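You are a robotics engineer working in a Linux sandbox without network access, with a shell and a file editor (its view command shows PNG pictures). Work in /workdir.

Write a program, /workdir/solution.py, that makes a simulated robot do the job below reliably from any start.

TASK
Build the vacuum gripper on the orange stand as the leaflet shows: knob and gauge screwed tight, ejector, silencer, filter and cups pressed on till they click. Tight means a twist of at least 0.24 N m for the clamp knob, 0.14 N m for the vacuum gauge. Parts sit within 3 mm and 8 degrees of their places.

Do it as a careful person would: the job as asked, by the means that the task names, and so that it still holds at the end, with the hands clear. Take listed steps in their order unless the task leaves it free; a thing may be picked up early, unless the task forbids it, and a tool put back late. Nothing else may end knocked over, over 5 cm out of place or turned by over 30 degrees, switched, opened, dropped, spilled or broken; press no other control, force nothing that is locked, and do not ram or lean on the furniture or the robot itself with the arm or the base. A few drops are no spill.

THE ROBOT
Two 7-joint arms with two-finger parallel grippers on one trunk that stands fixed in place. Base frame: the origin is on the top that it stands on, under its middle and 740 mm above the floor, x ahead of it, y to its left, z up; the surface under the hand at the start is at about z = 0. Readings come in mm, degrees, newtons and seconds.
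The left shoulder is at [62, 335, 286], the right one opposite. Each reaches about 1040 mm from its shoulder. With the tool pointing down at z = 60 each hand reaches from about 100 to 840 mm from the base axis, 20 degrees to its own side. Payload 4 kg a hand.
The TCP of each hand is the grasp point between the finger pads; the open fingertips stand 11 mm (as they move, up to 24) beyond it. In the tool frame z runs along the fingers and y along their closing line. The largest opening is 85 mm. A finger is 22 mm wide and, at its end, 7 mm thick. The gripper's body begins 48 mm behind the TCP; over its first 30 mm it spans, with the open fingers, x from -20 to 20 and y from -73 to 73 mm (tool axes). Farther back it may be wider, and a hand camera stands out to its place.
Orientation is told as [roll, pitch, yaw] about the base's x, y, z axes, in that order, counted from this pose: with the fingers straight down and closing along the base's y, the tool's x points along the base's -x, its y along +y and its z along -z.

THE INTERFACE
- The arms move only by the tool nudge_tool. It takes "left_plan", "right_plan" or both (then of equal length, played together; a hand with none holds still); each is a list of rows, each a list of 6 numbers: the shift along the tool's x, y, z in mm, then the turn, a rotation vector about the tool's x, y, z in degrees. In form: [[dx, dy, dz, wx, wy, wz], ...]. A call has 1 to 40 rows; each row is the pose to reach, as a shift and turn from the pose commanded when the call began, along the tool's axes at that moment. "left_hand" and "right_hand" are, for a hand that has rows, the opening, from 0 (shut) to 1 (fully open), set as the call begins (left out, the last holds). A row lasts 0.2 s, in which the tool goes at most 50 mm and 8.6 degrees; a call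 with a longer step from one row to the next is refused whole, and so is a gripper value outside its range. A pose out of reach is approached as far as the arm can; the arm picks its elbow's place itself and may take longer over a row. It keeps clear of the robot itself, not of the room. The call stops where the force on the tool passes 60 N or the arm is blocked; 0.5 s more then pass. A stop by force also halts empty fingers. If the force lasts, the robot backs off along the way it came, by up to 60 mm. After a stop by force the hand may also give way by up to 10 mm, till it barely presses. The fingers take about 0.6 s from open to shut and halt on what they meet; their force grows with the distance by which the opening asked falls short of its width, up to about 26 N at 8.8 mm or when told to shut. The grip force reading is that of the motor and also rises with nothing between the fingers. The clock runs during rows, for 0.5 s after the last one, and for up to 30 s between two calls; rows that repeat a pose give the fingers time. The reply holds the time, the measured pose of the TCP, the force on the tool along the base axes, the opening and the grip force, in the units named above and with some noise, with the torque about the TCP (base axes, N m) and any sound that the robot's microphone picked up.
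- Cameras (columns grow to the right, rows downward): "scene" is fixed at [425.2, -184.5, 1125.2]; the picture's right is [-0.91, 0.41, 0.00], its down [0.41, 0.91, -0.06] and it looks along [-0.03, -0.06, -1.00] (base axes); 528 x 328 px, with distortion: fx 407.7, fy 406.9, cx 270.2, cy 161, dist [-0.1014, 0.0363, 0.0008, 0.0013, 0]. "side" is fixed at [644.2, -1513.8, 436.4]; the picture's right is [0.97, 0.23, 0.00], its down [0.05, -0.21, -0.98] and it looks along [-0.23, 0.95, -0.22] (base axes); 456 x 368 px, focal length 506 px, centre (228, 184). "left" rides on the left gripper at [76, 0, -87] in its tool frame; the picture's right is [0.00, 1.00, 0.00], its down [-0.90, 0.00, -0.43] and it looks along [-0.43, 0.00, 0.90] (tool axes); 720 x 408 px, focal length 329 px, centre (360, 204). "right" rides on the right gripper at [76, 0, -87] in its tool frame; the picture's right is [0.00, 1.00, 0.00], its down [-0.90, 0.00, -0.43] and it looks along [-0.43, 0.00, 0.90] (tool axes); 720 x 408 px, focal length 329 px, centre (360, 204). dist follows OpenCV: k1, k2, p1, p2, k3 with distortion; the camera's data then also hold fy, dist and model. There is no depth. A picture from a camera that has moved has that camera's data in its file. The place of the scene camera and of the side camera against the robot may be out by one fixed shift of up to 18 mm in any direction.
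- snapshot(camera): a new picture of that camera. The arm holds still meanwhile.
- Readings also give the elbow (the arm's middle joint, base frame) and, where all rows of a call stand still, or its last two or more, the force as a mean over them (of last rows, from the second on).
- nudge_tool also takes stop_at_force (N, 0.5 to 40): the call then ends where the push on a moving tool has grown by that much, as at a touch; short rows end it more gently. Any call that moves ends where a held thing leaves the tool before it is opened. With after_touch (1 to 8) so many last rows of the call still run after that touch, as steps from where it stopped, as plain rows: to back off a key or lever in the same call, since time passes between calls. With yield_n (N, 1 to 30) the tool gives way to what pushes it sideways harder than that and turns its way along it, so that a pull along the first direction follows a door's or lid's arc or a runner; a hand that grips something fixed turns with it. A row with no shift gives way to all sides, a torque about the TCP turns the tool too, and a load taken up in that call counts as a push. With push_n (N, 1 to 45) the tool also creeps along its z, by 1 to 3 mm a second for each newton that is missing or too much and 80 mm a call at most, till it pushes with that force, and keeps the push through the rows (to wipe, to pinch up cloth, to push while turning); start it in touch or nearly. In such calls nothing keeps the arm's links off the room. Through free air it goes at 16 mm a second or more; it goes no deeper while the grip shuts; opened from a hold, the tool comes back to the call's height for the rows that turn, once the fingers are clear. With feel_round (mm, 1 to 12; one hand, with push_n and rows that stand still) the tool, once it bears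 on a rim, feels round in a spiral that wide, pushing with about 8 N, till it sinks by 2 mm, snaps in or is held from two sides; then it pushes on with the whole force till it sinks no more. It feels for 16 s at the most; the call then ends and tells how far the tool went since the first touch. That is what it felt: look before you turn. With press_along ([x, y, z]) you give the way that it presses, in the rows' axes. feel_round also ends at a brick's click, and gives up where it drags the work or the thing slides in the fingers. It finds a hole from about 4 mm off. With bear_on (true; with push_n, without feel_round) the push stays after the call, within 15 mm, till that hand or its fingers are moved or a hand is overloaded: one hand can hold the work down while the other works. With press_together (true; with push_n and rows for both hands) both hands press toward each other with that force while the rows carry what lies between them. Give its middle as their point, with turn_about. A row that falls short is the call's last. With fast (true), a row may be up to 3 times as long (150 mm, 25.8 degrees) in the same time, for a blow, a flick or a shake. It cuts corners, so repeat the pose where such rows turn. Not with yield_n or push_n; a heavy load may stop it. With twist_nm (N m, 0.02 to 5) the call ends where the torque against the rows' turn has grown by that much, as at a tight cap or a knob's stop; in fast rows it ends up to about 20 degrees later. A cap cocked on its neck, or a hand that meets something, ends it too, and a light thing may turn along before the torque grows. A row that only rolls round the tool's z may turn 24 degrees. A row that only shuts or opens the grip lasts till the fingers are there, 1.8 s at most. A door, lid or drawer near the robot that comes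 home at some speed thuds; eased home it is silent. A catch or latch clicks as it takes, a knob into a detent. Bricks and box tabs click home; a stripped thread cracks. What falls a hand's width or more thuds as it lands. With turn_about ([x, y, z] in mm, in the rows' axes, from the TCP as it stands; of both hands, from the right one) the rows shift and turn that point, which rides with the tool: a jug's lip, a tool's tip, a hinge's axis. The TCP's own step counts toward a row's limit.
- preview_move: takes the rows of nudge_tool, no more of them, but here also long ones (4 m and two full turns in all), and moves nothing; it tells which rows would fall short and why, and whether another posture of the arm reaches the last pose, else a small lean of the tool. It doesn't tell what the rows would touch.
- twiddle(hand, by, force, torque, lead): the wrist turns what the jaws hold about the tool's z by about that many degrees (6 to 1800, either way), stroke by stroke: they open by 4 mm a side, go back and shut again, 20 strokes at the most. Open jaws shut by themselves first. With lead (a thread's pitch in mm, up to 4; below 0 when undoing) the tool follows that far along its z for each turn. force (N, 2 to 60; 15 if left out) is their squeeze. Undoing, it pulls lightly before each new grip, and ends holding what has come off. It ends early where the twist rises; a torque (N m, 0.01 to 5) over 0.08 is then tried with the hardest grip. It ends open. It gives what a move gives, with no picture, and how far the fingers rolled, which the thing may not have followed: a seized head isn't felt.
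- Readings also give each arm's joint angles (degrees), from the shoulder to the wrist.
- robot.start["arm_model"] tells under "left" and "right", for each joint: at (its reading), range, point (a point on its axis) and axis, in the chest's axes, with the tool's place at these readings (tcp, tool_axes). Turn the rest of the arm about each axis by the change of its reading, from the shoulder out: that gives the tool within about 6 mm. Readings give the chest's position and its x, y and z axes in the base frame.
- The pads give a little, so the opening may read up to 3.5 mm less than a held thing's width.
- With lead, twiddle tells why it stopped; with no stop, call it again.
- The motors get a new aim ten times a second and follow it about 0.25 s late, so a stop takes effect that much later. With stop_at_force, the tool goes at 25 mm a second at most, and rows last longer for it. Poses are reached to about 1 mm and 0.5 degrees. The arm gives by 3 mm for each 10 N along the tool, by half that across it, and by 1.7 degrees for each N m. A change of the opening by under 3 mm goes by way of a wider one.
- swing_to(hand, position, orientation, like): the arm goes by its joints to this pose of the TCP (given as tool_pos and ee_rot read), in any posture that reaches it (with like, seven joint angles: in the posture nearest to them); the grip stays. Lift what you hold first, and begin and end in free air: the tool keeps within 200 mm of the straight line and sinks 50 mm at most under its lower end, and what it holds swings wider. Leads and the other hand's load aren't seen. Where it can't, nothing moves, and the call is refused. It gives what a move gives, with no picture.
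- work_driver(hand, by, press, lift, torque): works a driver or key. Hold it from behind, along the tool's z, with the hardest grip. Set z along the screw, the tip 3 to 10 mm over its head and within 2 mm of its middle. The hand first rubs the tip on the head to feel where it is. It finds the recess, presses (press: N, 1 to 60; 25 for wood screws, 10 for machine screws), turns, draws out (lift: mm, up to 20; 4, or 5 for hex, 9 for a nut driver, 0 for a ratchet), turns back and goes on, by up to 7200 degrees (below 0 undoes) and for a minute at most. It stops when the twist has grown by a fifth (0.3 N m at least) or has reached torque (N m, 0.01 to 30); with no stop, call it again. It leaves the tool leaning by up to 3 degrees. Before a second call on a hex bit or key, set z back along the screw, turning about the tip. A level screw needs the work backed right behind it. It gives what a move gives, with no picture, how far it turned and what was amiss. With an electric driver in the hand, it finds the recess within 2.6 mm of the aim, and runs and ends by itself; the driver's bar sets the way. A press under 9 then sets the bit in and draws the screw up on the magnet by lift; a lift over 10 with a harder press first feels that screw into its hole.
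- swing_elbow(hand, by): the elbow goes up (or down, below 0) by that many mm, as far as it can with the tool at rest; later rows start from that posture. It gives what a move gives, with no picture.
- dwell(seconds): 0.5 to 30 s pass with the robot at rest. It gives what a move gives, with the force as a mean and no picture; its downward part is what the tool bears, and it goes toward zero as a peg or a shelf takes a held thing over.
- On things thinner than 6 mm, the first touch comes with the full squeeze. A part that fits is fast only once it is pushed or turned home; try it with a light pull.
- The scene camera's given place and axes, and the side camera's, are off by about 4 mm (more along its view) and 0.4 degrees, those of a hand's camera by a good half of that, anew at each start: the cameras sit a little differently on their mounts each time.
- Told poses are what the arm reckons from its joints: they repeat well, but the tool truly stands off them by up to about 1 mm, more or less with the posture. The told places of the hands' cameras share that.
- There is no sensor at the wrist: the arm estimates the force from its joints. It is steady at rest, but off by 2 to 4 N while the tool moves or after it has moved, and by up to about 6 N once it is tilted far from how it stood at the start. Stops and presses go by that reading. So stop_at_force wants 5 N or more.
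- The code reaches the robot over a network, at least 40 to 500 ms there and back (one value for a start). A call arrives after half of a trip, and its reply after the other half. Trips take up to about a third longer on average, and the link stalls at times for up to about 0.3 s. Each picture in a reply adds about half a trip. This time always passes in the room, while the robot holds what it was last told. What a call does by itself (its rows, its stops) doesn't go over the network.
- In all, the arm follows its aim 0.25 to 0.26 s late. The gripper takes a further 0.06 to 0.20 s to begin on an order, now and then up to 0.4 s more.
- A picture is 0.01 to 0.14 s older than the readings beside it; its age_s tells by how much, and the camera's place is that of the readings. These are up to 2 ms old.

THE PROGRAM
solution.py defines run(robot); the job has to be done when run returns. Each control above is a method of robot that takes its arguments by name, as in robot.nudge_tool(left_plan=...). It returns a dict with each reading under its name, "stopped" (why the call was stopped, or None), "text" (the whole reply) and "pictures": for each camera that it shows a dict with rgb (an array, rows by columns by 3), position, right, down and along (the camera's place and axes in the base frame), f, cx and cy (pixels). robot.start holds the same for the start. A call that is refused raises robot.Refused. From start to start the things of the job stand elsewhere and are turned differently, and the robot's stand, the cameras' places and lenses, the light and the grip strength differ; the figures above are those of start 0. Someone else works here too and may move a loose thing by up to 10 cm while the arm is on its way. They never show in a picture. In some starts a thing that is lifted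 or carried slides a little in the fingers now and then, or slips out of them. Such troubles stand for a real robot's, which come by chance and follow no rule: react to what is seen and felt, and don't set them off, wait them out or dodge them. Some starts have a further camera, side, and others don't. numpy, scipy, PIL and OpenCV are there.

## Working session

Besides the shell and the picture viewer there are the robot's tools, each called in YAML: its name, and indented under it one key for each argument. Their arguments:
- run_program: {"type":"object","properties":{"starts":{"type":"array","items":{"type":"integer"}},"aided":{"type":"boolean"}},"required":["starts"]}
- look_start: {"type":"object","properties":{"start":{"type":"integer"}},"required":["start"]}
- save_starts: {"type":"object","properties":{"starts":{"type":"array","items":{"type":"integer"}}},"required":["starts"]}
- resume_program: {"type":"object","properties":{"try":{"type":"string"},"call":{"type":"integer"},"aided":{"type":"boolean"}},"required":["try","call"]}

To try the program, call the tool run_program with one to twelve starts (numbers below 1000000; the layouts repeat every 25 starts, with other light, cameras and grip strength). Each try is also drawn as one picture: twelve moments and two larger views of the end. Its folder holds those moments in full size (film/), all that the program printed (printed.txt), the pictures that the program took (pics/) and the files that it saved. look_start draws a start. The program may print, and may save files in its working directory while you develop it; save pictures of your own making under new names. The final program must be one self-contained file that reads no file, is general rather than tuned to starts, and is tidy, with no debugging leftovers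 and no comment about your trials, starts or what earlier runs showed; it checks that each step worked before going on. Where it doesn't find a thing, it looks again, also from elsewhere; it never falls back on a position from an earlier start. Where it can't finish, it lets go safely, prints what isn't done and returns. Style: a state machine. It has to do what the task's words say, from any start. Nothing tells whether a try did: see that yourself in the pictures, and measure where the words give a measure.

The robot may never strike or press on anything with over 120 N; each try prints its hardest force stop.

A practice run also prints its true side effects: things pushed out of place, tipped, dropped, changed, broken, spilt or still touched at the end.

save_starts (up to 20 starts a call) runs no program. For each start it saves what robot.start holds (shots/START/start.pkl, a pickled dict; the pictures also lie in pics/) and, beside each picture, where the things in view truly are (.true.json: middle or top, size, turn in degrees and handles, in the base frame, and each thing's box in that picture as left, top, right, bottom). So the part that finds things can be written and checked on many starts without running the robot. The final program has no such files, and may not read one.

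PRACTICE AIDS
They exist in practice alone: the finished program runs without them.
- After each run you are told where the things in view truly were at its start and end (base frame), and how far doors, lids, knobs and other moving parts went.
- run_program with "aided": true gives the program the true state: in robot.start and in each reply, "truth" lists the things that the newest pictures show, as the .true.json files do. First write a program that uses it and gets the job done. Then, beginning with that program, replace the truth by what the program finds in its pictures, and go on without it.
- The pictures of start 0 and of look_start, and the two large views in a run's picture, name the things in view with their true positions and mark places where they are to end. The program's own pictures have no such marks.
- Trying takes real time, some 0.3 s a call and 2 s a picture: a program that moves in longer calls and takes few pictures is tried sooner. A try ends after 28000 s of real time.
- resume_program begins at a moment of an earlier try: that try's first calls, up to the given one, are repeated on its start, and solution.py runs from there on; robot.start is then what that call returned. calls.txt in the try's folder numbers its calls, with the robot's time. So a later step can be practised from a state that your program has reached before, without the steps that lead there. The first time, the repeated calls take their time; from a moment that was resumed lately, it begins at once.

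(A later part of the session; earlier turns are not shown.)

```bash
cd /workdir; cat tmp/exp_lib.py tmp/exp3.py; ls runs
```

```text
import pickle,time
np.set_printoptions(suppress=True)
MODEL={'left': {'at': [41.32, 30.68, 1.87, 51.54, -0.96, 97.8, 140.12], 'range': [[-175.0, 175.0], [-126.0, 126.0], [-175.0, 175.0], [2.0, 145.0], [-175.0, 175.0], [-117.0, 117.0], [-175.0, 175.0]], 'point': [[60.0, 330.0, -128.3], [63.5, 334.0, 0.0], [148.4, 267.9, 181.0], [224.9, 192.2, 361.8], [379.4, 54.9, 390.0], [459.8, -12.4, 404.3], [459.7, -12.6, 236.9]], 'axis': [[0.0, 0.0, -1.0], [0.6603, 0.751, 0.0], [0.3831, -0.3369, 0.8601], [0.6389, 0.7691, 0.0166], [0.7607, -0.6348, 0.1356], [0.6408, 0.7678, 0.0], [0.0, 0.0001, -1.0]], 'slides': [False, False, False, False, False, False, False], 'tcp': [459.7, -12.5, 94.8], 'tool_axes': [[-1.0, -0.0005, 0.0], [-0.0005, 1.0, 0.0001], [0.0, 0.0001, -1.0]]}, 'right': {'at': [-17.29, 23.53, 24.65, 84.1, -9.9, 74.43, -137.2], 'range': [[-175.0, 175.0], [-126.0, 126.0], [-175.0, 175.0], [2.0, 145.0], [-175.0, 175.0], [-117.0, 117.0], [-175.0, 175.0]], 'point': [[60.0, -330.0, -128.3], [58.4, -335.1, 0.0], [136.7, -366.2, 192.9], [220.9, -386.3, 384.8], [372.4, -518.0, 328.1], [447.5, -587.2, 299.9], [447.7, -587.4, 132.4]], 'axis': [[0.0, 0.0, 1.0], [0.2972, 0.9548, 0.0], [-0.3812, 0.1186, -0.9169], [0.6353, 0.7541, -0.1665], [-0.7073, 0.6547, 0.2667], [0.6791, 0.734, -0.0007], [-0.0009, 0.0018, 1.0]], 'slides': [False, False, False, False, False, False, False], 'tcp': [447.8, -587.6, -9.6], 'tool_axes': [[-1.0, -0.0003, -0.0009], [-0.0003, 1.0, -0.0018], [0.0009, -0.0018, -1.0]]}}
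LOG=[]
class Link:
    def __init__(s,robot): s.robot=robot; s.reading=robot.start; s.n=0
    def call(s,name,**k):
        t=time.time(); r=getattr(s.robot,name)(**k); s.reading=r; s.n+=1; s.dt=time.time()-t
        return r
def extra(r):
    keys=('clock','left_','right_','chest')
    return ' | '.join(l for l in r['text'].split('\n') if l and not l.startswith(keys) and 'joints allow' not in l)
class Arm:
    def __init__(s,link,name):
        s.link=link; s.name=name
        st=link.robot.start; s.aim=s.pose
        s.chain=Chain(MODEL[name],frame(np.array(st['chest axes']).T,st['chest position']))
    def get(s,k): return np.array(s.link.reading[f'{s.name}_{k}'],float)
    @property
    def pose(s): return frame(Rotation.from_euler('xyz',s.get('ee_rot'),degrees=True).as_matrix()@DOWN[:3,:3],s.get('tool_pos'))
    def say(s,tag):
        r=s.link.reading
        print(f"{s.link.n:3d} t={r['clock']:.1f}/{s.link.dt:.1f} {tag:10s} {s.name[0]} p={s.get('tool_pos')} r={s.get('ee_rot')} F={s.get('force')} T={s.get('wrist_torque')} w={s.get('width')} g={s.get('grip_force')} {extra(r)}")
    def rows(s,rows,tag='',opening=None,**k):
        if opening is not None: k[s.name+'_hand']=opening/85
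        r=s.link.call('nudge_tool',**{s.name+'_plan':[[float(x) for x in w] for w in rows]},**k); s.say(tag)
        w=np.array(rows[-1],float); end=s.aim@shift(*w[:3])@turn(*w[3:])
        if 'now the measured' in r['text'] or 'push_n' in k: s.aim=s.pose
        elif r['stopped']:
            d=end[:3,3]-s.aim[:3,3]; f=(s.pose[:3,3]-s.aim[:3,3])@d/max(d@d,1e-9); w=w*np.clip(f,0,1); s.aim=s.aim@shift(*w[:3])@turn(*w[3:])
        else: s.aim=end
        pass
        return r
    def glide(s,T,step=35,tag='glide',hold=2,**k):
        d=difference(s.aim,T); n=max(1,math.ceil(max(np.linalg.norm(d[:3])/step,np.linalg.norm(d[3:])/7)))
        return s.rows([d*(i+1)/n for i in range(n)]+[d]*hold,tag,**k)
    def settle(s,T,tol=0.35):
        for i in range(3):
            d=difference(s.pose,T)
            if np.abs(d[:3]).max()<tol: break
            s.glide(T,tag='settle')
    def swing(s,T):
        q=s.chain.solve(T)
        e=Rotation.from_matrix(T[:3,:3]@DOWN[:3,:3]).as_euler('xyz',degrees=True)
        r=s.link.call('swing_to',hand=s.name,position=T[:3,3].tolist(),orientation=e.tolist(),like=q.tolist()); s.say('swing'); s.aim=T
        print('      want',T[:3,3].round(1),q.round(),'got',s.get('joint angles'))
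    def grip(s,w): return s.rows([[0]*6],'grip',opening=w)
    def snap(s,tag):
        r=s.link.robot.snapshot(camera=s.name); s.link.n+=1
        LOG.append(dict(name=tag,hand=s.name,pic=r['pictures'][s.name],pose=s.pose,width=float(s.get('width')),truth=r.get('truth')))
        pickle.dump(LOG,open('log.pkl','wb'))
        return r.get('truth')
DOWN=turn(y=180)
def down(x,y,z,yaw): return shift(x,y,z)@turn(z=yaw)@DOWN
def up(T,d): return shift(z=d)@T
SX,SY=302.3,-150.0
def best(arms,p,q,yaws,yaws2):
    out=[]
    for a in arms:
        for y in yaws:
            for y2 in yaws2:
                A=a.chain.solve(down(*p,y)); B=a.chain.solve(down(*q,y2))
                s=min(a.chain.slack(A),a.chain.slack(B))
                if s>1: out.append((abs(A[6])+abs(B[6])-3*min(s,15),a,y,y2))
    return min(out,key=lambda o:o[0])[1:] if out else None
PARK={'left':down(200,560,330,-120),'right':down(200,-560,330,120)}
def fetch(arms,name,p,width,tipz,q,yaws,yaws2):
    z=p[2]+tipz+tip_length(width)
    b=best(arms,(p[0],p[1],z),(q[0],q[1],q[2]+tipz+tip_length(width)),yaws,yaws2)
    print('=====',name,b and (b[0].name,b[1:]))
    if b is None: return None,None
    a,y,y2=b
    for o in arms:
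        if o is not a and apart(o.pose[:3,3],PARK[o.name][:3,3])>20: o.swing(PARK[o.name])
    G=down(p[0],p[1],z,y)
    H=down(p[0],p[1],190,y)
    if a.chain.slack(a.chain.solve(H))<12: H[:2,3]+=unit(a.chain.shoulder[:2]-H[:2,3])*60
    a.swing(H); a.glide(up(G,60),opening=85); a.snap(name+' before')
    a.glide(up(G,25),opening=min(85,width+16),hold=0); a.glide(G,step=15,stop_at_force=12); a.grip(0)
    a.glide(up(G,50),hold=0); a.glide(H,hold=0)
    return a,down(q[0],q[1],q[2]+tipz+tip_length(width),y2)
def insert(a,name,T,rise,extra=2):
    a.swing(frame(T[:3,:3],(T[0,3],T[1,3],190))); a.glide(up(T,rise+8)); a.snap(name+' hover')
    print('seat z',T[2,3].round(1),'first touch',(T[2,3]+rise).round(1))
    a.glide(up(T,-extra),step=3,stop_at_force=8,tag='insert',hold=0)
def leave(a,name,width):
    a.grip(min(85,width+12)); T=a.aim; a.glide(up(T,50),hold=0); a.aim=a.pose; a.glide(up(T,60),opening=85,hold=2); t=a.snap(name+' after')
    print([(x['name'],x['centre'],x['yaw'],x['tilt'],x['foot_top_z']) for x in t if apart(x['centre'],(SX,SY))<110 and x['centre'][2]>40 and x['name'] in (name,'gripper frame')])
    a.glide(frame(T[:3,:3],(T[0,3],T[1,3],190)),hold=0)
def call(a,name,**k):
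    a.link.call(name,**k); a.say(name); a.aim=a.pose

def at(x,y,z): return (SX+y,SY-x,z)
def press(a):
    for f in (10,16,22,30):
        r=a.rows([[0]*6]*3,'push%d'%f,push_n=f)
    a.aim=a.pose@shift(z=10)
    a.glide(a.pose@shift(z=-2.5),tag='pull',hold=3)
def run(robot):
    link=Link(robot); arms=[Arm(link,'left'),Arm(link,'right')]
    Y=range(0,360,30)
    a,T=fetch(arms,'adapter plate',(200,-378,0),54,2,(SX,SY,40),[59],[90]); insert(a,'adapter plate',T,41.3); leave(a,'adapter plate',54)
    a,T=fetch(arms,'gripper frame',(166,146,0),52,1.5,(SX,SY,52),[220],[90]); insert(a,'gripper frame',T,29.3); leave(a,'gripper frame',52)
    a,T=fetch(arms,'washer',(207,-283,13),24,-0.5,(SX,SY,62),Y,[90,270]); insert(a,'washer',T,19.3,1); leave(a,'washer',24)
    a,T=fetch(arms,'clamp knob',(178,-172,0),32,5,(SX,SY,66),Y,[0,330]); insert(a,'clamp knob',T,15.3)
    for i in range(12):
        n=10; r=a.rows([[0,0,0,0,0,22*(j+1)] for j in range(n)],'stroke',twist_nm=0.15)
        if r['stopped']: break
        a.grip(41); a.rows([[0,0,0.76,0,0,-22*(j+1)] for j in range(n)],'back'); a.grip(0)
    call(a,'twiddle',hand=a.name,by=720,force=15,torque=0.3,lead=1.25)
    leave(a,'clamp knob',32)
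    a,T=fetch(arms,'vacuum gauge',(311,-253,0),33,11,at(58.5,0,62),Y,[90,270]); insert(a,'vacuum gauge',T,9)
    for i in range(3):
        call(a,'twiddle',hand=a.name,by=720,force=15,torque=0.18,lead=1.0)
        if a.link.reading['stopped']: break
    leave(a,'vacuum gauge',33)
    a,T=fetch(arms,'ejector',(124,-33,0),22,6,at(-46.7,0,62),[150,165,180,195],[90,270]); insert(a,'ejector',T,9.3); press(a); leave(a,'ejector',22)
    a,T=fetch(arms,'silencer',(412,-95,0),16,5,at(-46.7,0,87),[0,180,90,270],[90,270]); insert(a,'silencer',T,9); press(a); leave(a,'silencer',16)
    a,T=fetch(arms,'air filter',(397,-267,0),21,12,at(-89,0,62),[0,180],[90,270]); insert(a,'air filter',T,9.3); press(a); leave(a,'air filter',21)
    a,T=fetch(arms,'stem sleeve',(210,-30,0),18,18,at(-89,48.5,62),[0,180],[0,180]); insert(a,'stem sleeve',T,48); leave(a,'stem sleeve',18)
    a,T=fetch(arms,'suction cup',(322,-316,9),32,8,at(-89,48.5,98),Y,[0,180]); insert(a,'suction cup',T,12); press(a); leave(a,'suction cup',32)
003_start8
004_start8
005_start8
006_start8
009_start8
010_start8
011_start8
012_start8
```

View /workdir/start0/pics/000_scene.png

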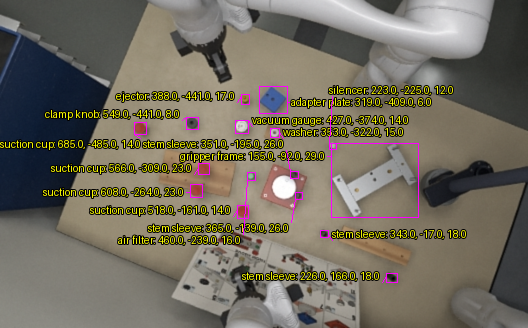

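```bash
cd /workdir; cat tmp/t_paint.py tmp/mont2.py; ls shots/8 shots/8/pics; cat shots/8/pics/000_scene.true.json | head -c 1500; echo; cat runs/012_start8/printed.txt | cut -c1-260 | head -150
```

```text
from dev import *
exec(load('f')); g=globals()
COL=np.array([(200,190,160),(200,130,60),(255,140,0),(220,0,60),(0,0,255),(0,170,0),(230,230,0),(0,0,0),(255,255,255),(120,120,120)],np.uint8)
def labels(v):
    p=v.paints.copy(); p[RED]*=1.01; return COL[p.argmax(0)]
if __name__=='__main__':
  T=[]
  for s,h in ((25,'right'),(27,'right'),(37,'right'),(41,'right'),(55,'right'),(59,'right')):
    st=start(s); v=mkview(g,st['pictures'][h],st[h+'_tool_pos'],calibrate_lens(st['pictures'][h],85))
    t=time.time(); v.judge_paints(v.table_colour()); print(time.time()-t,np.exp(v.table_colour()))
    T+=[v.rgb[:230,130:],labels(v)[:230,130:]]
  tiles(T[0:6:2]+T[1:6:2]+T[6::2]+T[7::2],3)
import pickle,sys,cv2,numpy as np
log=pickle.load(open(sys.argv[1],'rb'))
idx=[int(i) for i in sys.argv[2].split(',')] if len(sys.argv)>2 else None
if idx is None:
    for i,e in enumerate(log): print(i,e['name'],e['hand'],e['pose'][:3,3].round(1),e['width'])
else:
    T=[]
    for i in idx:
        im=log[i]['pic']['rgb'].copy(); cv2.putText(im,f"{i} {log[i]['name']}",(5,15),0,.5,(255,255,0),1); T.append(im)
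    while len(T)%2: T.append(T[0]*0)
    cv2.imwrite('tmp/show.png',np.vstack([np.hstack(T[i:i+2]) for i in range(0,len(T),2)])[...,::-1])
shots/8:
pics
start.pkl

shots/8/pics:
000_left.json
000_left.png
000_left.true.json
000_right.json
000_right.png
000_right.true.json
000_scene.json
000_scene.png
000_scene.true.json
000_side.json
000_side.png
000_side.true.json
{"time_s": 0.0, "things": [{"name": "adapter plate", "centre": [200.0, -378.0, 6.0], "size": [54.0, 54.0, 12.0], "yaw": -121.0, "tilt": 0, "foot_top_z": [0.0, 12.0], "box": [233, 210, 250, 227]}, {"name": "gripper frame", "centre": [166.0, 146.0, 29.0], "size": [202.0, 122.0, 58.0], "yaw": 40.0, "tilt": 0, "foot_top_z": [0.0, 58.0], "box": [244, 84, 295, 126]}, {"name": "stem sleeve", "centre": [210.0, -99.0, 18.0], "size": [18.0, 18.0, 36.0], "yaw": 132.0, "tilt": 0, "foot_top_z": [0.0, 36.0]}, {"name": "stem sleeve", "centre": [575.0, 216.0, 18.0], "size": [18.0, 18.0, 36.0], "yaw": 134.0, "tilt": 0, "foot_top_z": [0.0, 36.0]}, {"name": "stem sleeve", "centre": [339.0, 322.0, 18.0], "size": [18.0, 18.0, 36.0], "yaw": 23.0, "tilt": 0, "foot_top_z": [0.0, 36.0], "box": [314, 77, 319, 83]}, {"name": "stem sleeve", "centre": [270.0, -183.0, 26.0], "size": [18.0, 18.0, 36.0], "yaw": 171.0, "tilt": 0, "foot_top_z": [8.0, 44.0]}, {"name": "clamp knob", "centre": [178.0, -172.0, 8.0], "size": [32.0, 32.0, 16.0], "yaw": -2.0, "tilt": 0, "foot_top_z": [0.0, 16.0], "box": [247, 168, 254, 175]}, {"name": "vacuum gauge", "centre": [311.0, -253.0, 14.0], "size": [33.0, 33.0, 27.0], "yaw": -176.0, "tilt": 0, "foot_top_z": [0.0, 27.0], "box": [270, 195, 278, 203]}, {"name": "ejector", "centre": [124.0, -33.0, 17.0], "size": [22.0, 22.0, 34.0], "yaw": 128.0, "tilt": 0, "foot_top_z": [0.0, 34.0], "box": [246, 136, 252, 141]},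 {"name": "silencer", "centre": [412.0, -95.0, 12.0], "size": [16.0
===== adapter plate ('left', (59, 90))
  1 t=48.7/3.4 swing      l p=[ 188.2 -319.7  189.7] r=[-0.1  0.1 59.2] F=[1.3 2.5 0. ] T=[-0.27  0.19 -0.11] w=85.1 g=0.1 
      want [ 188.4 -319.1  190. ] [79. 56.  0. 38. -0. 86. 42.] got [78.4 55.8 -1.1 38.4  0.9 85.6 41.7]
  2 t=50.5/1.5 glide      l p=[ 199.4 -377.9   82.3] r=[-0.1  0.2 59.2] F=[-0.3  2.9 -2.3] T=[-0.35 -0.03 -0.05] w=85.1 g=0.0 
  4 t=52.0/1.2 glide      l p=[ 199.7 -377.6   47.1] r=[-0.1  0.2 59.2] F=[ 0.7  1.3 -1.5] T=[-0.22  0.2  -0.04] w=70.4 g=0.1 
  5 t=54.0/1.6 glide      l p=[ 199.8 -378.2   22. ] r=[-0.1  0.2 59.2] F=[0.6 1.7 0.2] T=[-0.22  0.09 -0.07] w=70.4 g=0.1 
  6 t=55.7/2.2 grip       l p=[ 199.9 -378.2   22.2] r=[-0.1  0.2 59.2] F=[0.2 1.4 0.5] T=[-0.15  0.05 -0.07] w=54.1 g=34.9 
  7 t=56.8/1.5 glide      l p=[ 199.9 -377.8   72.5] r=[ 0.   0.2 59.2] F=[-0.7  2.  -2.3] T=[-0.36 -0.01 -0.18] w=54.1 g=34.7 
  8 t=58.3/2.8 glide      l p=[ 188.3 -318.5  190.1] r=[-0.1  0.2 59.2] F=[ 1.4 -0.5 -2.3] T=[0.13 0.16 0.08] w=54.1 g=35.1 
  9 t=60.9/3.8 swing      l p=[ 302.  -149.3  190. ] r=[ 0.2  0.  90.3] F=[ 1.   0.5 -1.4] T=[-0.07  0.15 -0.06] w=54.1 g=35.0 
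      want [ 302.3 -150.   190. ] [63. 36.  0. 77. -0. 67. 27.] got [62.6 36.4 -0.8 77.1  0.3 66.7 26.5]
 10 t=62.5/2.7 glide      l p=[ 302.2 -149.3  111.1] r=[ 0.2 -0.1 90.2] F=[0.7 1.5 0.7] T=[-0.22  0.18 -0.01] w=54.1 g=34.6 
seat z 62.2 first touch 103.5
 12 t=66.9/4.6 insert     l p=[ 302.6 -150.6   62.3] r=[ 0.   0.1 90.2] F=[-0.9  2.9  4.9] T=[-0.32 -0.01 -0.07] w=54.1 g=34.6 
 13 t=68.3/1.5 grip       l p=[ 302.6 -150.6   62.2] r=[ 0.   0.1 90.2] F=[-0.2  1.8  1.5] T=[-0.29  0.06 -0.07] w=66.6 g=0.1 
 14 t=69.3/0.5 glide      l p=[ 302.2 -149.3  109.9] r=[ 0.   0.1 90.2] F=[-0.3  0.8 -0.6] T=[-0.13  0.01 -0.15] w=66.6 g=0.0 
 15 t=70.5/0.6 glide      l p=[ 302.8 -150.6  120.7] r=[ 0.   0.1 89.7] F=[ 0.6  1.4 -2.6] T=[-0.29  0.18 -0.04] w=85.1 g=0.0 
[('adapter plate', [303.0, -150.0, 46.0], -90.0, 0, [40.0, 52.0])]
 17 t=71.7/0.6 glide      l p=[ 301.9 -150.3  190.3] r=[ 0.   0.1 89.7] F=[ 0.3  1.4 -0.8] T=[-0.19  0.1  -0.09] w=85.1 g=0.1 
===== gripper frame ('right', (220, 90))
 18 t=77.9/3.1 swing      l p=[199.5 560.1 330.4] r=[  -0.1    0.2 -120.1] F=[ 0.2  2.9 -0.4] T=[-0.5   0.13 -0.03] w=85.1 g=0.0 
      want [200. 560. 330.] [-59.  -5.   0. 107.  -0.  78.  -1.] got [-57.7  -5.4   1.1 107.3   0.2  77.9  -1.1]
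 19 t=84.7/3.5 swing      r p=[165.2 146.1 189.5] r=[   0.3    0.1 -140.3] F=[ 0.4 -1.   0.5] T=[ 0.09  0.04 -0.06] w=84.8 g=0.2 
      want [166. 146. 190.] [ 77.  30.  -0.  88.   0.  61. -37.] got [ 77.5  30.3  -0.1  88.2   0.4  61.6 -38. ]
 20 t=86.5/1.3 glide      r p=[165.8 145.4  81.8] r=[  -0.1   -0.2 -139.8] F=[ 0.4 -2.3  0.5] T=[0.32 0.12 0.04] w=84.8 g=0.1 
 22 t=87.7/0.6 glide      r p=[166.1 146.3  46.9] r=[  -0.1   -0.2 -139.8] F=[ 1.2 -1.3  0.9] T=[ 0.17  0.18 -0.05] w=67.8 g=0.1 
 23 t=89.7/1.0 glide      r p=[166.2 145.9  22.1] r=[  -0.1   -0.2 -139.8] F=[ 0.9 -2.4  1.4] T=[ 0.35  0.09 -0.01] w=67.8 g=0.1 
 24 t=91.4/1.4 grip       r p=[166.4 145.7  22. ] r=[  -0.1   -0.3 -139.8] F=[ 0.1 -3.2  3.7] T=[0.73 0.52 0.26] w=51.8 g=34.7 
 25 t=92.6/1.8 glide      r p=[165.9 145.8  72. ] r=[   0.    -0.2 -139.8] F=[ 1.6 -1.5 -4.9] T=[ 0.23  0.29 -0.05] w=51.8 g=34.8 
 26 t=94.0/1.8 glide      r p=[165.8 145.4 190.6] r=[   0.    -0.2 -139.8] F=[ 0.1 -0.4 -5.6] T=[-0.03  0.12  0.08] w=51.8 g=35.1 
 27 t=99.3/11.0 swing      r p=[ 302.2 -150.6  190.6] r=[-0.1 -0.2 90. ] F=[ 0.2  0.4 -3.8] T=[-0.1   0.02 -0.01] w=51.8 g=35.3 
      want [ 302.3 -150.   190. ] [  36.    8.   -0.  122.   -0.   50. -126.] got [  39.     8.1    3.2  122.    -0.7   49.8 -125.4]
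 28 t=100.9/2.9 glide      r p=[ 301.7 -150.7  111.5] r=[-0.1 -0.2 90. ] F=[-0.7 -1.2 -5.1] T=[ 0.1  -0.14  0.14] w=51.8 g=34.6 
seat z 74.1 first touch 103.4
 30 t=104.8/6.2 insert     r p=[ 302.3 -149.4   73.8] r=[-0.2 -0.3 90. ] F=[ 2.1 -1.5 -2.2] T=[0.22 0.36 0.04] w=51.8 g=34.8 stopped in row 14 (right hand): the force on the tool changed by as much as was asked; the commanded pose now lies on the row's line, a
 31 t=106.0/2.0 grip       r p=[ 302.6 -149.6   74. ] r=[ 0.  0. 90.] F=[ 1.2 -2.   0.1] T=[0.22 0.36 0.13] w=64.0 g=0.1 
 32 t=107.0/1.1 glide      r p=[ 302.4 -150.2  124.2] r=[-0.1 -0.1 89.9] F=[ 0.2 -2.  -1. ] T=[0.19 0.11 0.03] w=64.0 g=0.1 
 33 t=108.3/1.1 glide      r p=[ 302.3 -150.3  133.5] r=[ 0.   0.  89.9] F=[ 1.  -2.  -0.2] T=[0.09 0.12 0.02] w=84.8 g=0.1 
[('gripper frame', [302.0, -151.0, 81.0], -90.0, 0, [52.0, 110.0])]
 35 t=109.4/1.0 glide      r p=[ 302.  -149.5  189.9] r=[-0.1 -0.1 89.9] F=[-0.1 -1.9  0.3] T=[ 0.2  -0.01 -0.08] w=84.8 g=0.1 
===== washer ('left', (90, 90))
 36 t=116.8/5.7 swing      r p=[ 199.7 -559.9  330.5] r=[ -0.1  -0.1 119.9] F=[-0.4 -0.9  0.9] T=[ 0.11 -0.05 -0.02] w=84.8 g=0.1 
      want [ 200. -560.  330.] [-59.  -5.  -0. 107.   0.  78.  -1.] got [-59.3  -5.2  -0.2 107.1  -0.1  78.2  -0.9]
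 37 t=123.6/5.7 swing      l p=[ 206.9 -283.1  189.4] r=[-0.2 -0.1 90. ] F=[ 1.6  2.7 -0.6] T=[-0.36  0.39 -0.05] w=85.1 g=0.1 
      want [ 207. -283.  190.] [76. 50.  0. 51. -0. 79. 14.] got [76.1 50.  -1.  50.6  1.  79.5 13. ]
 38 t=125.2/1.8 glide      l p=[ 207.  -282.6   96. ] r=[-0.1 -0.1 90.1] F=[ 0.9  2.8 -1.4] T=[-0.28  0.09 -0.18] w=85.1 g=0.0 
 40 t=126.7/1.0 glide      l p=[ 207.1 -283.1   60.9] r=[-0.2  0.1 90.1] F=[0.3 1.  0.6] T=[-0.27  0.14  0.  ] w=40.3 g=0.0 
 41 t=128.7/1.7 glide      l p=[ 206.7 -283.1   36. ] r=[-0.2  0.1 90.1] F=[ 0.6  1.5 -0.1] T=[-0.23  0.21 -0.07] w=40.3 g=0.1 
 42 t=129.9/1.5 grip       l p=[ 206.8 -283.2   36.3] r=[-0.2  0.1 90.1] F=[ 0.7  1.9 -0.1] T=[-0.28  0.22 -0.09] w=24.0 g=34.9 
 43 t=130.9/1.1 glide      l p=[ 206.9 -283.3   86.5] r=[-0.2  0.1 90.1] F=[ 1.6  2.9 -2.1] T=[-0.49  0.19 -0.14] w=24.0 g=34.8 
 44 t=132.2/1.8 glide      l p=[ 206.6 -282.9  189.7] r=[-0.2  0.1 90.1] F=[-0.4  1.2 -2.4] T=[-0.22 -0.02 -0.13] w=24.0 g=34.7 
 45 t=134.1/2.2 swing      l p=[ 302.3 -149.6  190.1] r=[ 0.2  0.1 90.1] F=[-0.5  1.2 -2.1] T=[-0.21 -0.02 -0.12] w=24.0 g=34.7 
      want [ 302.3 -150.   190. ] [63. 36.  0. 77. -0. 67. 27.] got [61.5 36.4 -2.5 77.1  1.4 66.5 25.9]
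 46 t=135.8/1.5 glide      l p=[ 302.3 -150.   112.5] r=[ 0.2  0.1 90. ] F=[ 1.4  1.3 -0.2] T=[-0.29  0.23 -0.06] w=24.0 g=34.9 
seat z 85.4 first touch 104.7
 48 t=138.5/3.3 insert     l p=[ 302.8 -150.1   88.1] r=[ 0.   0.  90.1] F=[-0.5  3.4  6.5] T=[-0.24  0.03  0.01] w=24.0 g=34.7 
 49 t=140.2/2.9 grip       l p=[ 302.7 -149.9   88. ] r=[ 0.2  0.1 90.1] F=[0.7 1.4 0. ] T=[-0.3   0.05 -0.03] w=35.5 g=0.0 
 50 t=141.2/0.8 glide      l p=[ 302.4 -149.9  134.2] r=[ 0.2  0.1 90.1] F=[ 2.5  1.4 -0.8] T=[-0.29  0.43 -0.03] w=35.5 g=0.0 
 51 t=142.9/1.3 glide      l p=[ 302.3 -150.3  144.7] r=[-0.3  0.  90. ] F=[ 1.5  2.5 -0.4] T=[-0.46  0.33 -0.01] w=85.1 g=0.1 
[('gripper frame', [302.0, -151.0, 81.0], -90.0, 0, [52.0, 110.0]), ('washer', [302.0, -150.0, 66.0], -62.0, 0, [64.0, 68.0])]
 53 t=144.1/0.9 glide      l p=[ 302.4 -149.9  189.7] r=[-0.3  0.1 90. ] F=[-0.7  2.9 -2.2] T=[-0.29  0.03  0.04] w=85.1 g=0.1 
===== clamp knob ('left', (90, 0))
 54 t=145.6/1.3 swing      l p=[ 176.8 -172.2  189.7] r=[-0.2  0.1 90. ] F=[0.1 1.8 0.3] T=[-0.32  0.18 -0.07] w=85.1 g=0.1 
      want [ 178. -172.  190.] [77. 34.  0. 82. -0. 64. 13.] got [75.9 33.5 -1.7 82.4  1.3 64.  12.2]
 55 t=147.2/1.3 glide      l p=[ 178.1 -172.    88.2] r=[ 0.   0.1 90.1] F=[0.2 2.  0.8] T=[-0.23  0.16 -0.07] w=85.1 g=0.1 
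 57 t=148.7/1.4 glide      l p=[ 177.7 -171.7   53.5] r=[ 0.   0.1 90.1] F=[ 1.6  1.  -0.3] T=[-0.15  0.39  0.01] w=48.0 g=0.1 
 58 t=150.7/1.5 glide      l p=[ 178.  -171.9   28.2] r=[ 0.   0.1 90.1] F=[-0.3  2.  -0.5] T=[-0.2  -0.01 -0.09] w=48.0 g=0.1 
 59 t=152.1/1.7 grip       l p=[ 178.1 -172.    28.3] r=[ 0.   0.1 90.1] F=[-0.4  2.2 -0.3] T=[-0.23 -0.01 -0.07] w=32.0 g=34.9 
 60 t=153.1/1.4 glide      l p=[ 178.2 -171.5   78.4] r=[ 0.   0.1 90.1] F=[-1.   1.4 -1.3] T=[-0.23 -0.01 -0.05] w=32.0 g=35.0 
 61 t=154.6/2.1 glide      l p=[ 177.4 -171.4  190.1] r=[ 0.   0.1 90.1] F=[ 0.1  3.2 -1. ] T=[-0.47  0.08  0.01] w=32.0 g=34.9 
 62 t=160.6/7.0 swing      l p=[ 302. -150.  190.] r=[-0.1  0.2  0. ] F=[ 0.8  2.3 -2. ] T=[-0.41  0.18 -0.07] w=32.0 g=34.7 
      want [ 302.3 -150.   190. ] [ 63.  36.   0.  77.   0.  67. 117.] got [ 63.4  36.3   0.8  77.2  -0.7  66.6 117.5]
 63 t=162.2/2.4 glide      l p=[ 302.3 -149.5  117.7] r=[0.  0.2 0.1] F=[-0.5  2.4  0.1] T=[-0.29 -0.03  0.04] w=32.0 g=34.8 
seat z 94.4 first touch 109.7
 65 t=164.7/3.0 insert     l p=[ 302.2 -150.   103.8] r=[0.  0.2 0.1] F=[-0.5  3.5  1.5] T=[-0.47  0.04  0.03] w=32.0 g=34.8 stopped in row 8 (left hand): the force on the tool changed by as much as was asked; the commanded pose now lies on the row's line, as 
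 66 t=168.2/4.3 stroke     l p=[ 302.1 -150.   103.6] r=[   0.1    0.  -109.2] F=[-2.9  1.3 -1.7] T=[-0.32 -0.13  0.03] w=32.0 g=35.0 left hand out of reach, approached as far as the arm can: row 6 (row 6: joint 7 at its end (1 is at the shoulder); short by 0.
 67 t=169.2/0.9 grip       l p=[ 302.4 -150.   103.6] r=[   0.1    0.  -109.7] F=[-0.4  0.9 -0.5] T=[-0.24 -0.01  0.04] w=40.6 g=0.0 
 68 t=172.7/3.6 back       l p=[ 302.1 -150.2  103.2] r=[  0.1   0.1 110.9] F=[ 0.   1.1 -1.3] T=[-0.17  0.    0.01] w=40.6 g=0.1 
 69 t=173.7/1.3 grip       l p=[ 302.1 -150.1  103. ] r=[  0.1   0.1 110.7] F=[ 0.   0.8 -1.1] T=[-0.17  0.03  0.03] w=31.4 g=34.6 
 70 t=178.2/8.0 stroke     l p=[ 302.2 -149.4  102.1] r=[   0.2   -0.2 -109.4] F=[-0.2  1.8 -2.7] T=[-0.31  0.02 -0.05] w=31.4 g=34.9 
 71 t=180.5/2.2 grip       l p=[ 302.  -149.5  102.8] r=[   0.     0.2 -109.4] F=[ 0.2  1.5 -0.3] T=[-0.2   0.03 -0.12] w=41.3 g=0.0 
 72 t=184.0/2.7 back       l p=[ 301.7 -150.8  102.3] r=[  0.2   0.2 110.5] F=[0.1 1.3 0.2] T=[-0.34  0.14 -0.12] w=41.3 g=0.0 
 73 t=185.2/1.3 grip       l p=[ 302.6 -150.7  102.1] r=[  0.3   0.2 110.4] F=[-0.2  0.6 -0.8] T=[-0.29  0.23 -0.09] w=31.7 g=34.7 
 74 t=188.9/5.2 stroke     l p=[ 302.2 -149.4  101.4] r=[  -0.2    0.  -109.6] F=[-2.5  2.3  0.5] T=[-0.4   0.13 -0.17] w=31.7 g=34.6 
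 75 t=190.5/2.3 grip       l p=[ 302.5 -149.7  101.9] r=[  -0.2    0.  -109.7] F=[ 2.5  1.5 -0.1] T=[-0.26  0.39 -0.11] w=41.6 g=0.1 
 76 t=194.0/3.1 back       l p=[ 302.1 -150.3  101.2] r=[  0.    0.2 110.9] F=[-0.2  0.2  0. ] T=[-0.11  0.18 -0.06] w=41.6 g=0.2 
 77 t=195.8/1.6 grip       l p=[ 302.2 -150.2  101.7] r=[ -0.1   0.2 110.5] F=[-0.9  1.8  2.3] T=[-0.22  0.14 -0.11] w=32.0 g=34.4 
 78 t=199.2/4.9 stroke     l p=[ 302.2 -149.4  101.3] r=[   0.    -0.1 -109.5] F=[-1.6  1.5 -0.6] T=[-0.16  0.04 -0.1 ] w=32.0 g=34.5 
 79 t=200.5/1.9 grip       l p=[ 302.6 -149.4  101.6] r=[   0.    -0.1 -109.5] F=[-0.8  1.7 -0.2] T=[-0.22  0.01 -0.1 ] w=40.6 g=0.0 
 80 t=203.9/3.4 back       l p=[ 302.4 -150.5  100.9] r=[  0.1   0.2 110.9] F=[ 0.9  1.2 -0.6] T=[-0.13  0.1  -0.13] w=40.6 g=0.0 
 81 t=205.2/1.5 grip       l p=[ 302.1 -150.2  100.3] r=[  0.1   0.1 110.4] F=[-0.9  0.3 -0.8] T=[-0.27  0.03 -0.12] w=31.4 g=34.3 
 82 t=208.8/6.3 stroke     l p=[ 302.3 -149.5   99.6] r=[   0.1   -0.2 -109.4] F=[-4.   2.8  0.2] T=[-0.5   0.05 -0.09] w=31.4 g=34.7 
 83 t=210.0/1.4 grip       l p=[ 302.3 -149.4  100.7] r=[   0.1   -0.2 -109.6] F=[1.7 2.3 0.4] T=[-0.39  0.33 -0.1 ] w=41.3 g=0.0 
 84 t=213.4/4.6 back       l p=[ 302.  -149.9  100.3] r=[  0.2   0.1 110.8] F=[ 0.5  1.5 -0.2] T=[-0.29  0.07 -0.16] w=41.3 g=0.1 
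 85 t=214.5/1.2 grip       l p=[ 302.1 -149.8   99.8] r=[  0.1   0.1 110.6] F=[0.3 1.  0. ] T=[-0.19  0.   -0.13] w=31.7 g=35.0 
 86 t=218.0/5.0 stroke     l p=[ 302.1 -149.9   99.1] r=[   0.    -0.2 -109.6] F=[-4.8  2.   0. ] T=[-0.42 -0.01 -0.03] w=31.7 g=34.7 
 87 t=220.2/2.6 grip       l p=[ 302.3 -150.    99.3] r=[   0.2   -0.2 -109.9] F=[ 0.6  2.5 -0.6] T=[-0.38  0.15 -0.07] w=41.6 g=0.2 
 88 t=223.7/3.6 back       l p=[ 302.4 -150.2   99.4] r=[ -0.1   0.2 110.9] F=[ 0.1  2.8 -1.6] T=[-0.35  0.11 -0.15] w=41.6 g=0.0 
 89 t=224.9/2.0 grip       l p=[ 302.2 -150.    99.1] r=[ -0.1   0.1 110.7] F=[ 0.1  2.3 -0.8] T=[-0.34  0.15 -0.11] w=32.0 g=34.7 
 90 t=228.4/5.6 stroke     l p=[ 302.1 -149.8   98.6] r=[  -0.1   -0.2 -109.5] F=[-2.3  1.9 -0.4] T=[-0.35  0.07 -0.11] w=32.0 g=35.0 
 91 t=229.7/1.2 grip       l p=[ 302.9 -149.5   98.9] r=[   0.    -0.1 -109.5] F=[-0.7  1.8 -1. ] T=[-0.33  0.07 -0.08] w=40.6 g=0.0 
 92 t=233.2/4.0 back       l p=[ 302.  -149.8   97.9] r=[  0.3   0.1 110.8] F=[ 1.5  0.7 -1.1] T=[-0.16  0.21 -0.11] w=40.6 g=0.0 
 93 t=234.2/1.3 grip       l p=[ 302.2 -149.8   97.8] r=[  0.2   0.  110.6] F=[ 0.7  0.7 -0.6] T=[-0.19  0.12 -0.12] w=31.4 g=35.0 
 94 t=237.8/11.1 stroke     l p=[ 301.9 -149.9   97.2] r=[   0.1   -0.2 -109.5] F=[-2.4  0.3 -1.3] T=[-0.16  0.18 -0.07] w=30.7 g=34.9 
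 95 t=239.3/2.6 grip       l p=[ 302.  -149.8   97.9] r=[   0.1   -0.2 -109.7] F=[ 0.6  1.1 -0.2] T=[-0.15  0.21 -0.07] w=41.3 g=0.1 
 96 t=243.0/4.0 back       l p=[ 302.1 -150.    97.4] r=[  0.1   0.2 110.7] F=[ 0.4  1.8 -1.5] T=[-0.34  0.16 -0.15] w=41.3 g=0.0 
 97 t=244.2/1.6 grip       l p=[ 302.2 -149.9   97.5] r=[  0.3   0.2 110.6] F=[ 0.   1.4 -1.1] T=[-0.34  0.22 -0.13] w=31.7 g=34.6 
 98 t=247.7/8.8 stroke     l p=[ 302.1 -150.1   96.9] r=[   0.    -0.1 -109.5] F=[-5.4  1.9 -0.9] T=[-0.48 -0.12  0.  ] w=31.7 g=34.5 
 99 t=249.3/2.4 grip       l p=[ 302.2 -150.1   97. ] r=[   0.1   -0.1 -109.7] F=[-0.8  2.2 -0.5] T=[-0.44 -0.1  -0.03] w=40.6 g=0.0 
100 t=253.0/4.3 back       l p=[ 301.9 -149.8   96.3] r=[ -0.1   0.2 110.5] F=[ 0.2  1.6 -0.2] T=[-0.36 -0.01 -0.14] w=40.6 g=0.1 
101 t=254.0/2.1 grip       l p=[ 302.2 -149.8   96.6] r=[ -0.1   0.2 110.5] F=[-0.2  1.7 -0.3] T=[-0.35 -0.03 -0.08] w=32.0 g=34.9 
102 t=257.6/8.1 stroke     l p=[ 302.2 -149.8   95.9] r=[   0.    -0.1 -109.4] F=[-2.1  1.8 -0.4] T=[-0.47  0.01  0.02] w=32.0 g=34.6 
103 t=259.2/1.3 grip       l p=[ 302.8 -150.    96.4] r=[   0.    -0.1 -109.3] F=[0.2 2.8 0.5] T=[-0.46  0.07 -0.02] w=40.6 g=0.0 
104 t=262.7/3.1 back       l p=[ 302.5 -150.1   95.9] r=[ -0.1  -0.2 110.7] F=[ 0.9  1.7 -0.5] T=[-0.33  0.22 -0.04] w=40.6 g=0.0 
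105 t=263.9/2.2 grip       l p=[ 302.3 -149.9   95.5] r=[ -0.1  -0.2 110.6] F=[ 0.7  1.2 -0.2] T=[-0.35  0.22 -0.03] w=30.7 g=34.5 
106 t=265.7/4.3 stroke     l p=[ 302.1 -149.8   95.3] r=[-0.1 -0.2 31.1] F=[ 0.4  0.4 -0.7] T=[-0.34  0.19 -0.34] w=30.7 g=34.6 stopped in row 5 (left hand): the torque grew by the amount asked; the commanded pose is now the measured one
107 t=277.6/21.1 twiddle    l p=[ 302.  -149.9   95.4] r=[-0.1 -0.4 29.4] F=[-0.5  1.4 -0.2] T=[-0.27 -0.01 -0.16] w=47.4 g=0.1 fingers rolled: 1.0 | strokes: 2 | stopped: the twist at the wrist rose to the torque asked for
108 t=278.9/1.5 grip       l p=[ 302.  -149.9   95.3] r=[-0.1 -0.4 29.4] F=[-0.4  1.1 -0.1] T=[-0.24  0.02 -0.16] w=44.2 g=0.0 
109 t=279.9/1.1 glide      l p=[ 301.9 -149.6  145.1] r=[-0.1 -0.4 29.4] F=[-0.2  1.5 -0.6] T=[-0.18  0.07  0.01] w=44.2 g=0.1 
110 t=281.6/1.9 glide      l p=[ 302.1 -150.4  156. ] r=[-0.1 -0.4 29.4] F=[ 0.2  2.2 -0.4] T=[-0.36  0.12 -0.01] w=85.1 g=0.0 
[('gripper frame', [302.0, -151.0, 81.0], -90.0, 0, [52.0, 110.0]), ('clamp knob', [302.0, -150.0, 76.0], -107.0, 0, [68.0, 84.0])]
112 t=282.7/1.0 glide      l p=[ 302.4 -150.4  190.8] r=[-0.2 -0.4 29.4] F=[-0.8  0.8 -1.2] T=[-0.06 -0.06 -0.03] w=85.1 g=0.1 
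===== vacuum gauge ('left', (120, 90))
113 t=287.8/4.8 swing      l p=[ 310.8 -252.7  190.2] r=[  0.    0.  119.8] F=[-0.1  2.   0.5] T=[-0.33 -0.01 -0.1 ] w=85.1 g=0.0 
      want [ 311. -253.  190.] [67. 51.  0. 49. -0. 80. -7.] got [67.  50.5  1.2 49.4 -1.  80.2 -5.9]
114 t=289.4/3.0 glide      l p=[ 312.2 -252.6   94.4] r=[  0.    0.  119.9] F=[ 1.2  3.2 -2.2] T=[-0.42 -0.08 -0.06] w=85.1 g=0.2 
116 t=290.9/4.6 glide      l p=[ 327.1 -248.8   81.8] r=[ -2.4   0.7 121.2] F=[ 9.7 18.3 32. ] T=[ 0.27 -0.84  0.15] w=53.8 g=15.0 
117 t=292.2/5.2 glide      l p=[ 328.6 -247.8   82.9] r=[ -3.    0.8 121.9] F=[0.8 4.9 2.9] T=[-0.35 -0.09  0.27] w=50.9 g=6.0 stopped in row 2 (left hand): the force on the tool changed by as much as was asked; the commanded pose now lies on the row's line, a
118 t=293.3/5.1 grip       l p=[ 334.9 -245.6   87.5] r=[ -2.1   1.1 122.3] F=[6.9 9.6 8.1] T=[-0.13 -0.18  0.08] w=32.0 g=15.6 
119 t=294.1/2.4 glide      l p=[ 341.  -240.9   90. ] r=[ -1.9   0.3 122.2] F=[ 20.7   1.7 -20.8] T=[-0.76  0.79 -0.07] w=9.0 g=34.7 
120 t=295.7/3.5 glide      l p=[ 315.8 -254.8  194.7] r=[ -1.9   1.3 121. ] F=[0.  1.4 4.4] T=[-0.3   0.07 -0.13] w=0.0 g=26.8 stopped in row 4 (left hand): the held thing left the tool; the commanded pose is now the measured one
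121 t=298.1/2.4 swing      l p=[ 302.3 -208.5  190.6] r=[ 0.   0.1 90.2] F=[-0.8  0.9 -1.2] T=[-0.19 -0.16 -0.13] w=0.0 g=26.5 
      want [ 302.3 -208.5  190. ] [66. 44.  0. 63. -0. 73. 24.] got [65.9 43.4  0.5 63.5 -0.3 72.9 24.4]
122 t=299.7/1.2 glide      l p=[ 302.2 -207.9  113.5] r=[ 0.   0.1 90.2] F=[ 1.6  2.5 -0.4] T=[-0.46  0.23  0.02] w=0.0 g=26.7 
seat z 96.3 first touch 105.3
124 t=301.9/3.6 insert     l p=[ 302.4 -208.3   96.8] r=[ 0.   0.1 90.2] F=[-0.8  3.5  4. ] T=[-0.24  0.07 -0.12] w=0.0 g=26.9 
125 t=304.0/9.1 twiddle    l p=[ 302.4 -207.9   96.8] r=[ 0.   0.1 90.2] F=[0.4 1.7 0.2] T=[-0.26  0.07 -0.06] w=0.0 g=26.5 fingers rolled: 0.0 | strokes: 0 | stopped: the jaws are shut, and hold nothing
126 t=305.2/2.5 grip       l p=[ 302.4 -208.    96.9] r=[ 0.   0.1 89.9] F=[ 0.4  1.6 -0.6] T=[-0.23  0.07 -0.05] w=45.4 g=0.1 
127 t=306.3/1.0 glide      l p=[ 301.9 -207.9  146.5] r=[-0.1  0.1 89.9] F=[ 0.7  2.  -1.9] T=[-0.36  0.   -0.08] w=45.4 g=0.1 
128 t=307.5/1.3 glide      l p=[ 303.1 -207.8  157.6] r=[-0.1  0.1 90.4] F=[-0.3  0.3 -1.3] T=[-0.07 -0.11 -0.06] w=85.1 g=0.1 
[('gripper frame', [301.0, -151.0, 81.0], -94.0, 0, [52.0, 110.0])]
130 t=308.5/1.1 glide      l p=[ 302.8 -208.   190.2] r=[-0.1  0.2 90.4] F=[-0.3  1.9 -2.6] T=[-0.38 -0.14 -0.08] w=85.1 g=0.1 
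===== ejector ('left', (150, 90))
131 t=313.0/4.7 swing      l p=[124.3 -32.9 189.7] r=[ -0.2  -0.1 149.8] F=[ 1.5  1.6 -0.9] T=[-0.35  0.22 -0.1 ] w=85.1 g=0.0 
      want [124. -33. 190.] [ 80.  16.   0. 111.  -0.  53. -50.] got [ 79.8  16.4   0.  110.8   0.   53.  -49.7]
132 t=314.7/1.5 glide      l p=[124.  -33.2  89.9] r=[ -0.2  -0.1 149.8] F=[ 0.1  2.8 -0.7] T=[-0.47  0.15  0.05] w=85.1 g=0.1 
134 t=316.3/1.2 glide      l p=[124.  -33.2  55.1] r=[ -0.1  -0.1 149.8] F=[-0.6  1.8  0.6] T=[-0.18  0.   -0.14] w=37.8 g=0.1 
135 t=318.3/1.5 glide      l p=[123.9 -32.9  29.8] r=[ -0.1  -0.1 149.8] F=[1.2 1.8 0.3] T=[-0.31  0.2   0.09] w=37.8 g=0.1 
136 t=319.3/1.2 grip       l p=[123.9 -33.   29.9] r=[ -0.1   0.  149.8] F=[1.4 1.7 0.1] T=[-0.29  0.23  0.1 ] w=21.8 g=34.7 
137 t=320.3/1.2 glide      l p=[124.  -33.4  80.3] r=[ -0.1   0.  149.8] F=[-0.4  2.2 -2.3] T=[-0.35  0.11 -0.1 ] w=21.8 g=34.9 
```

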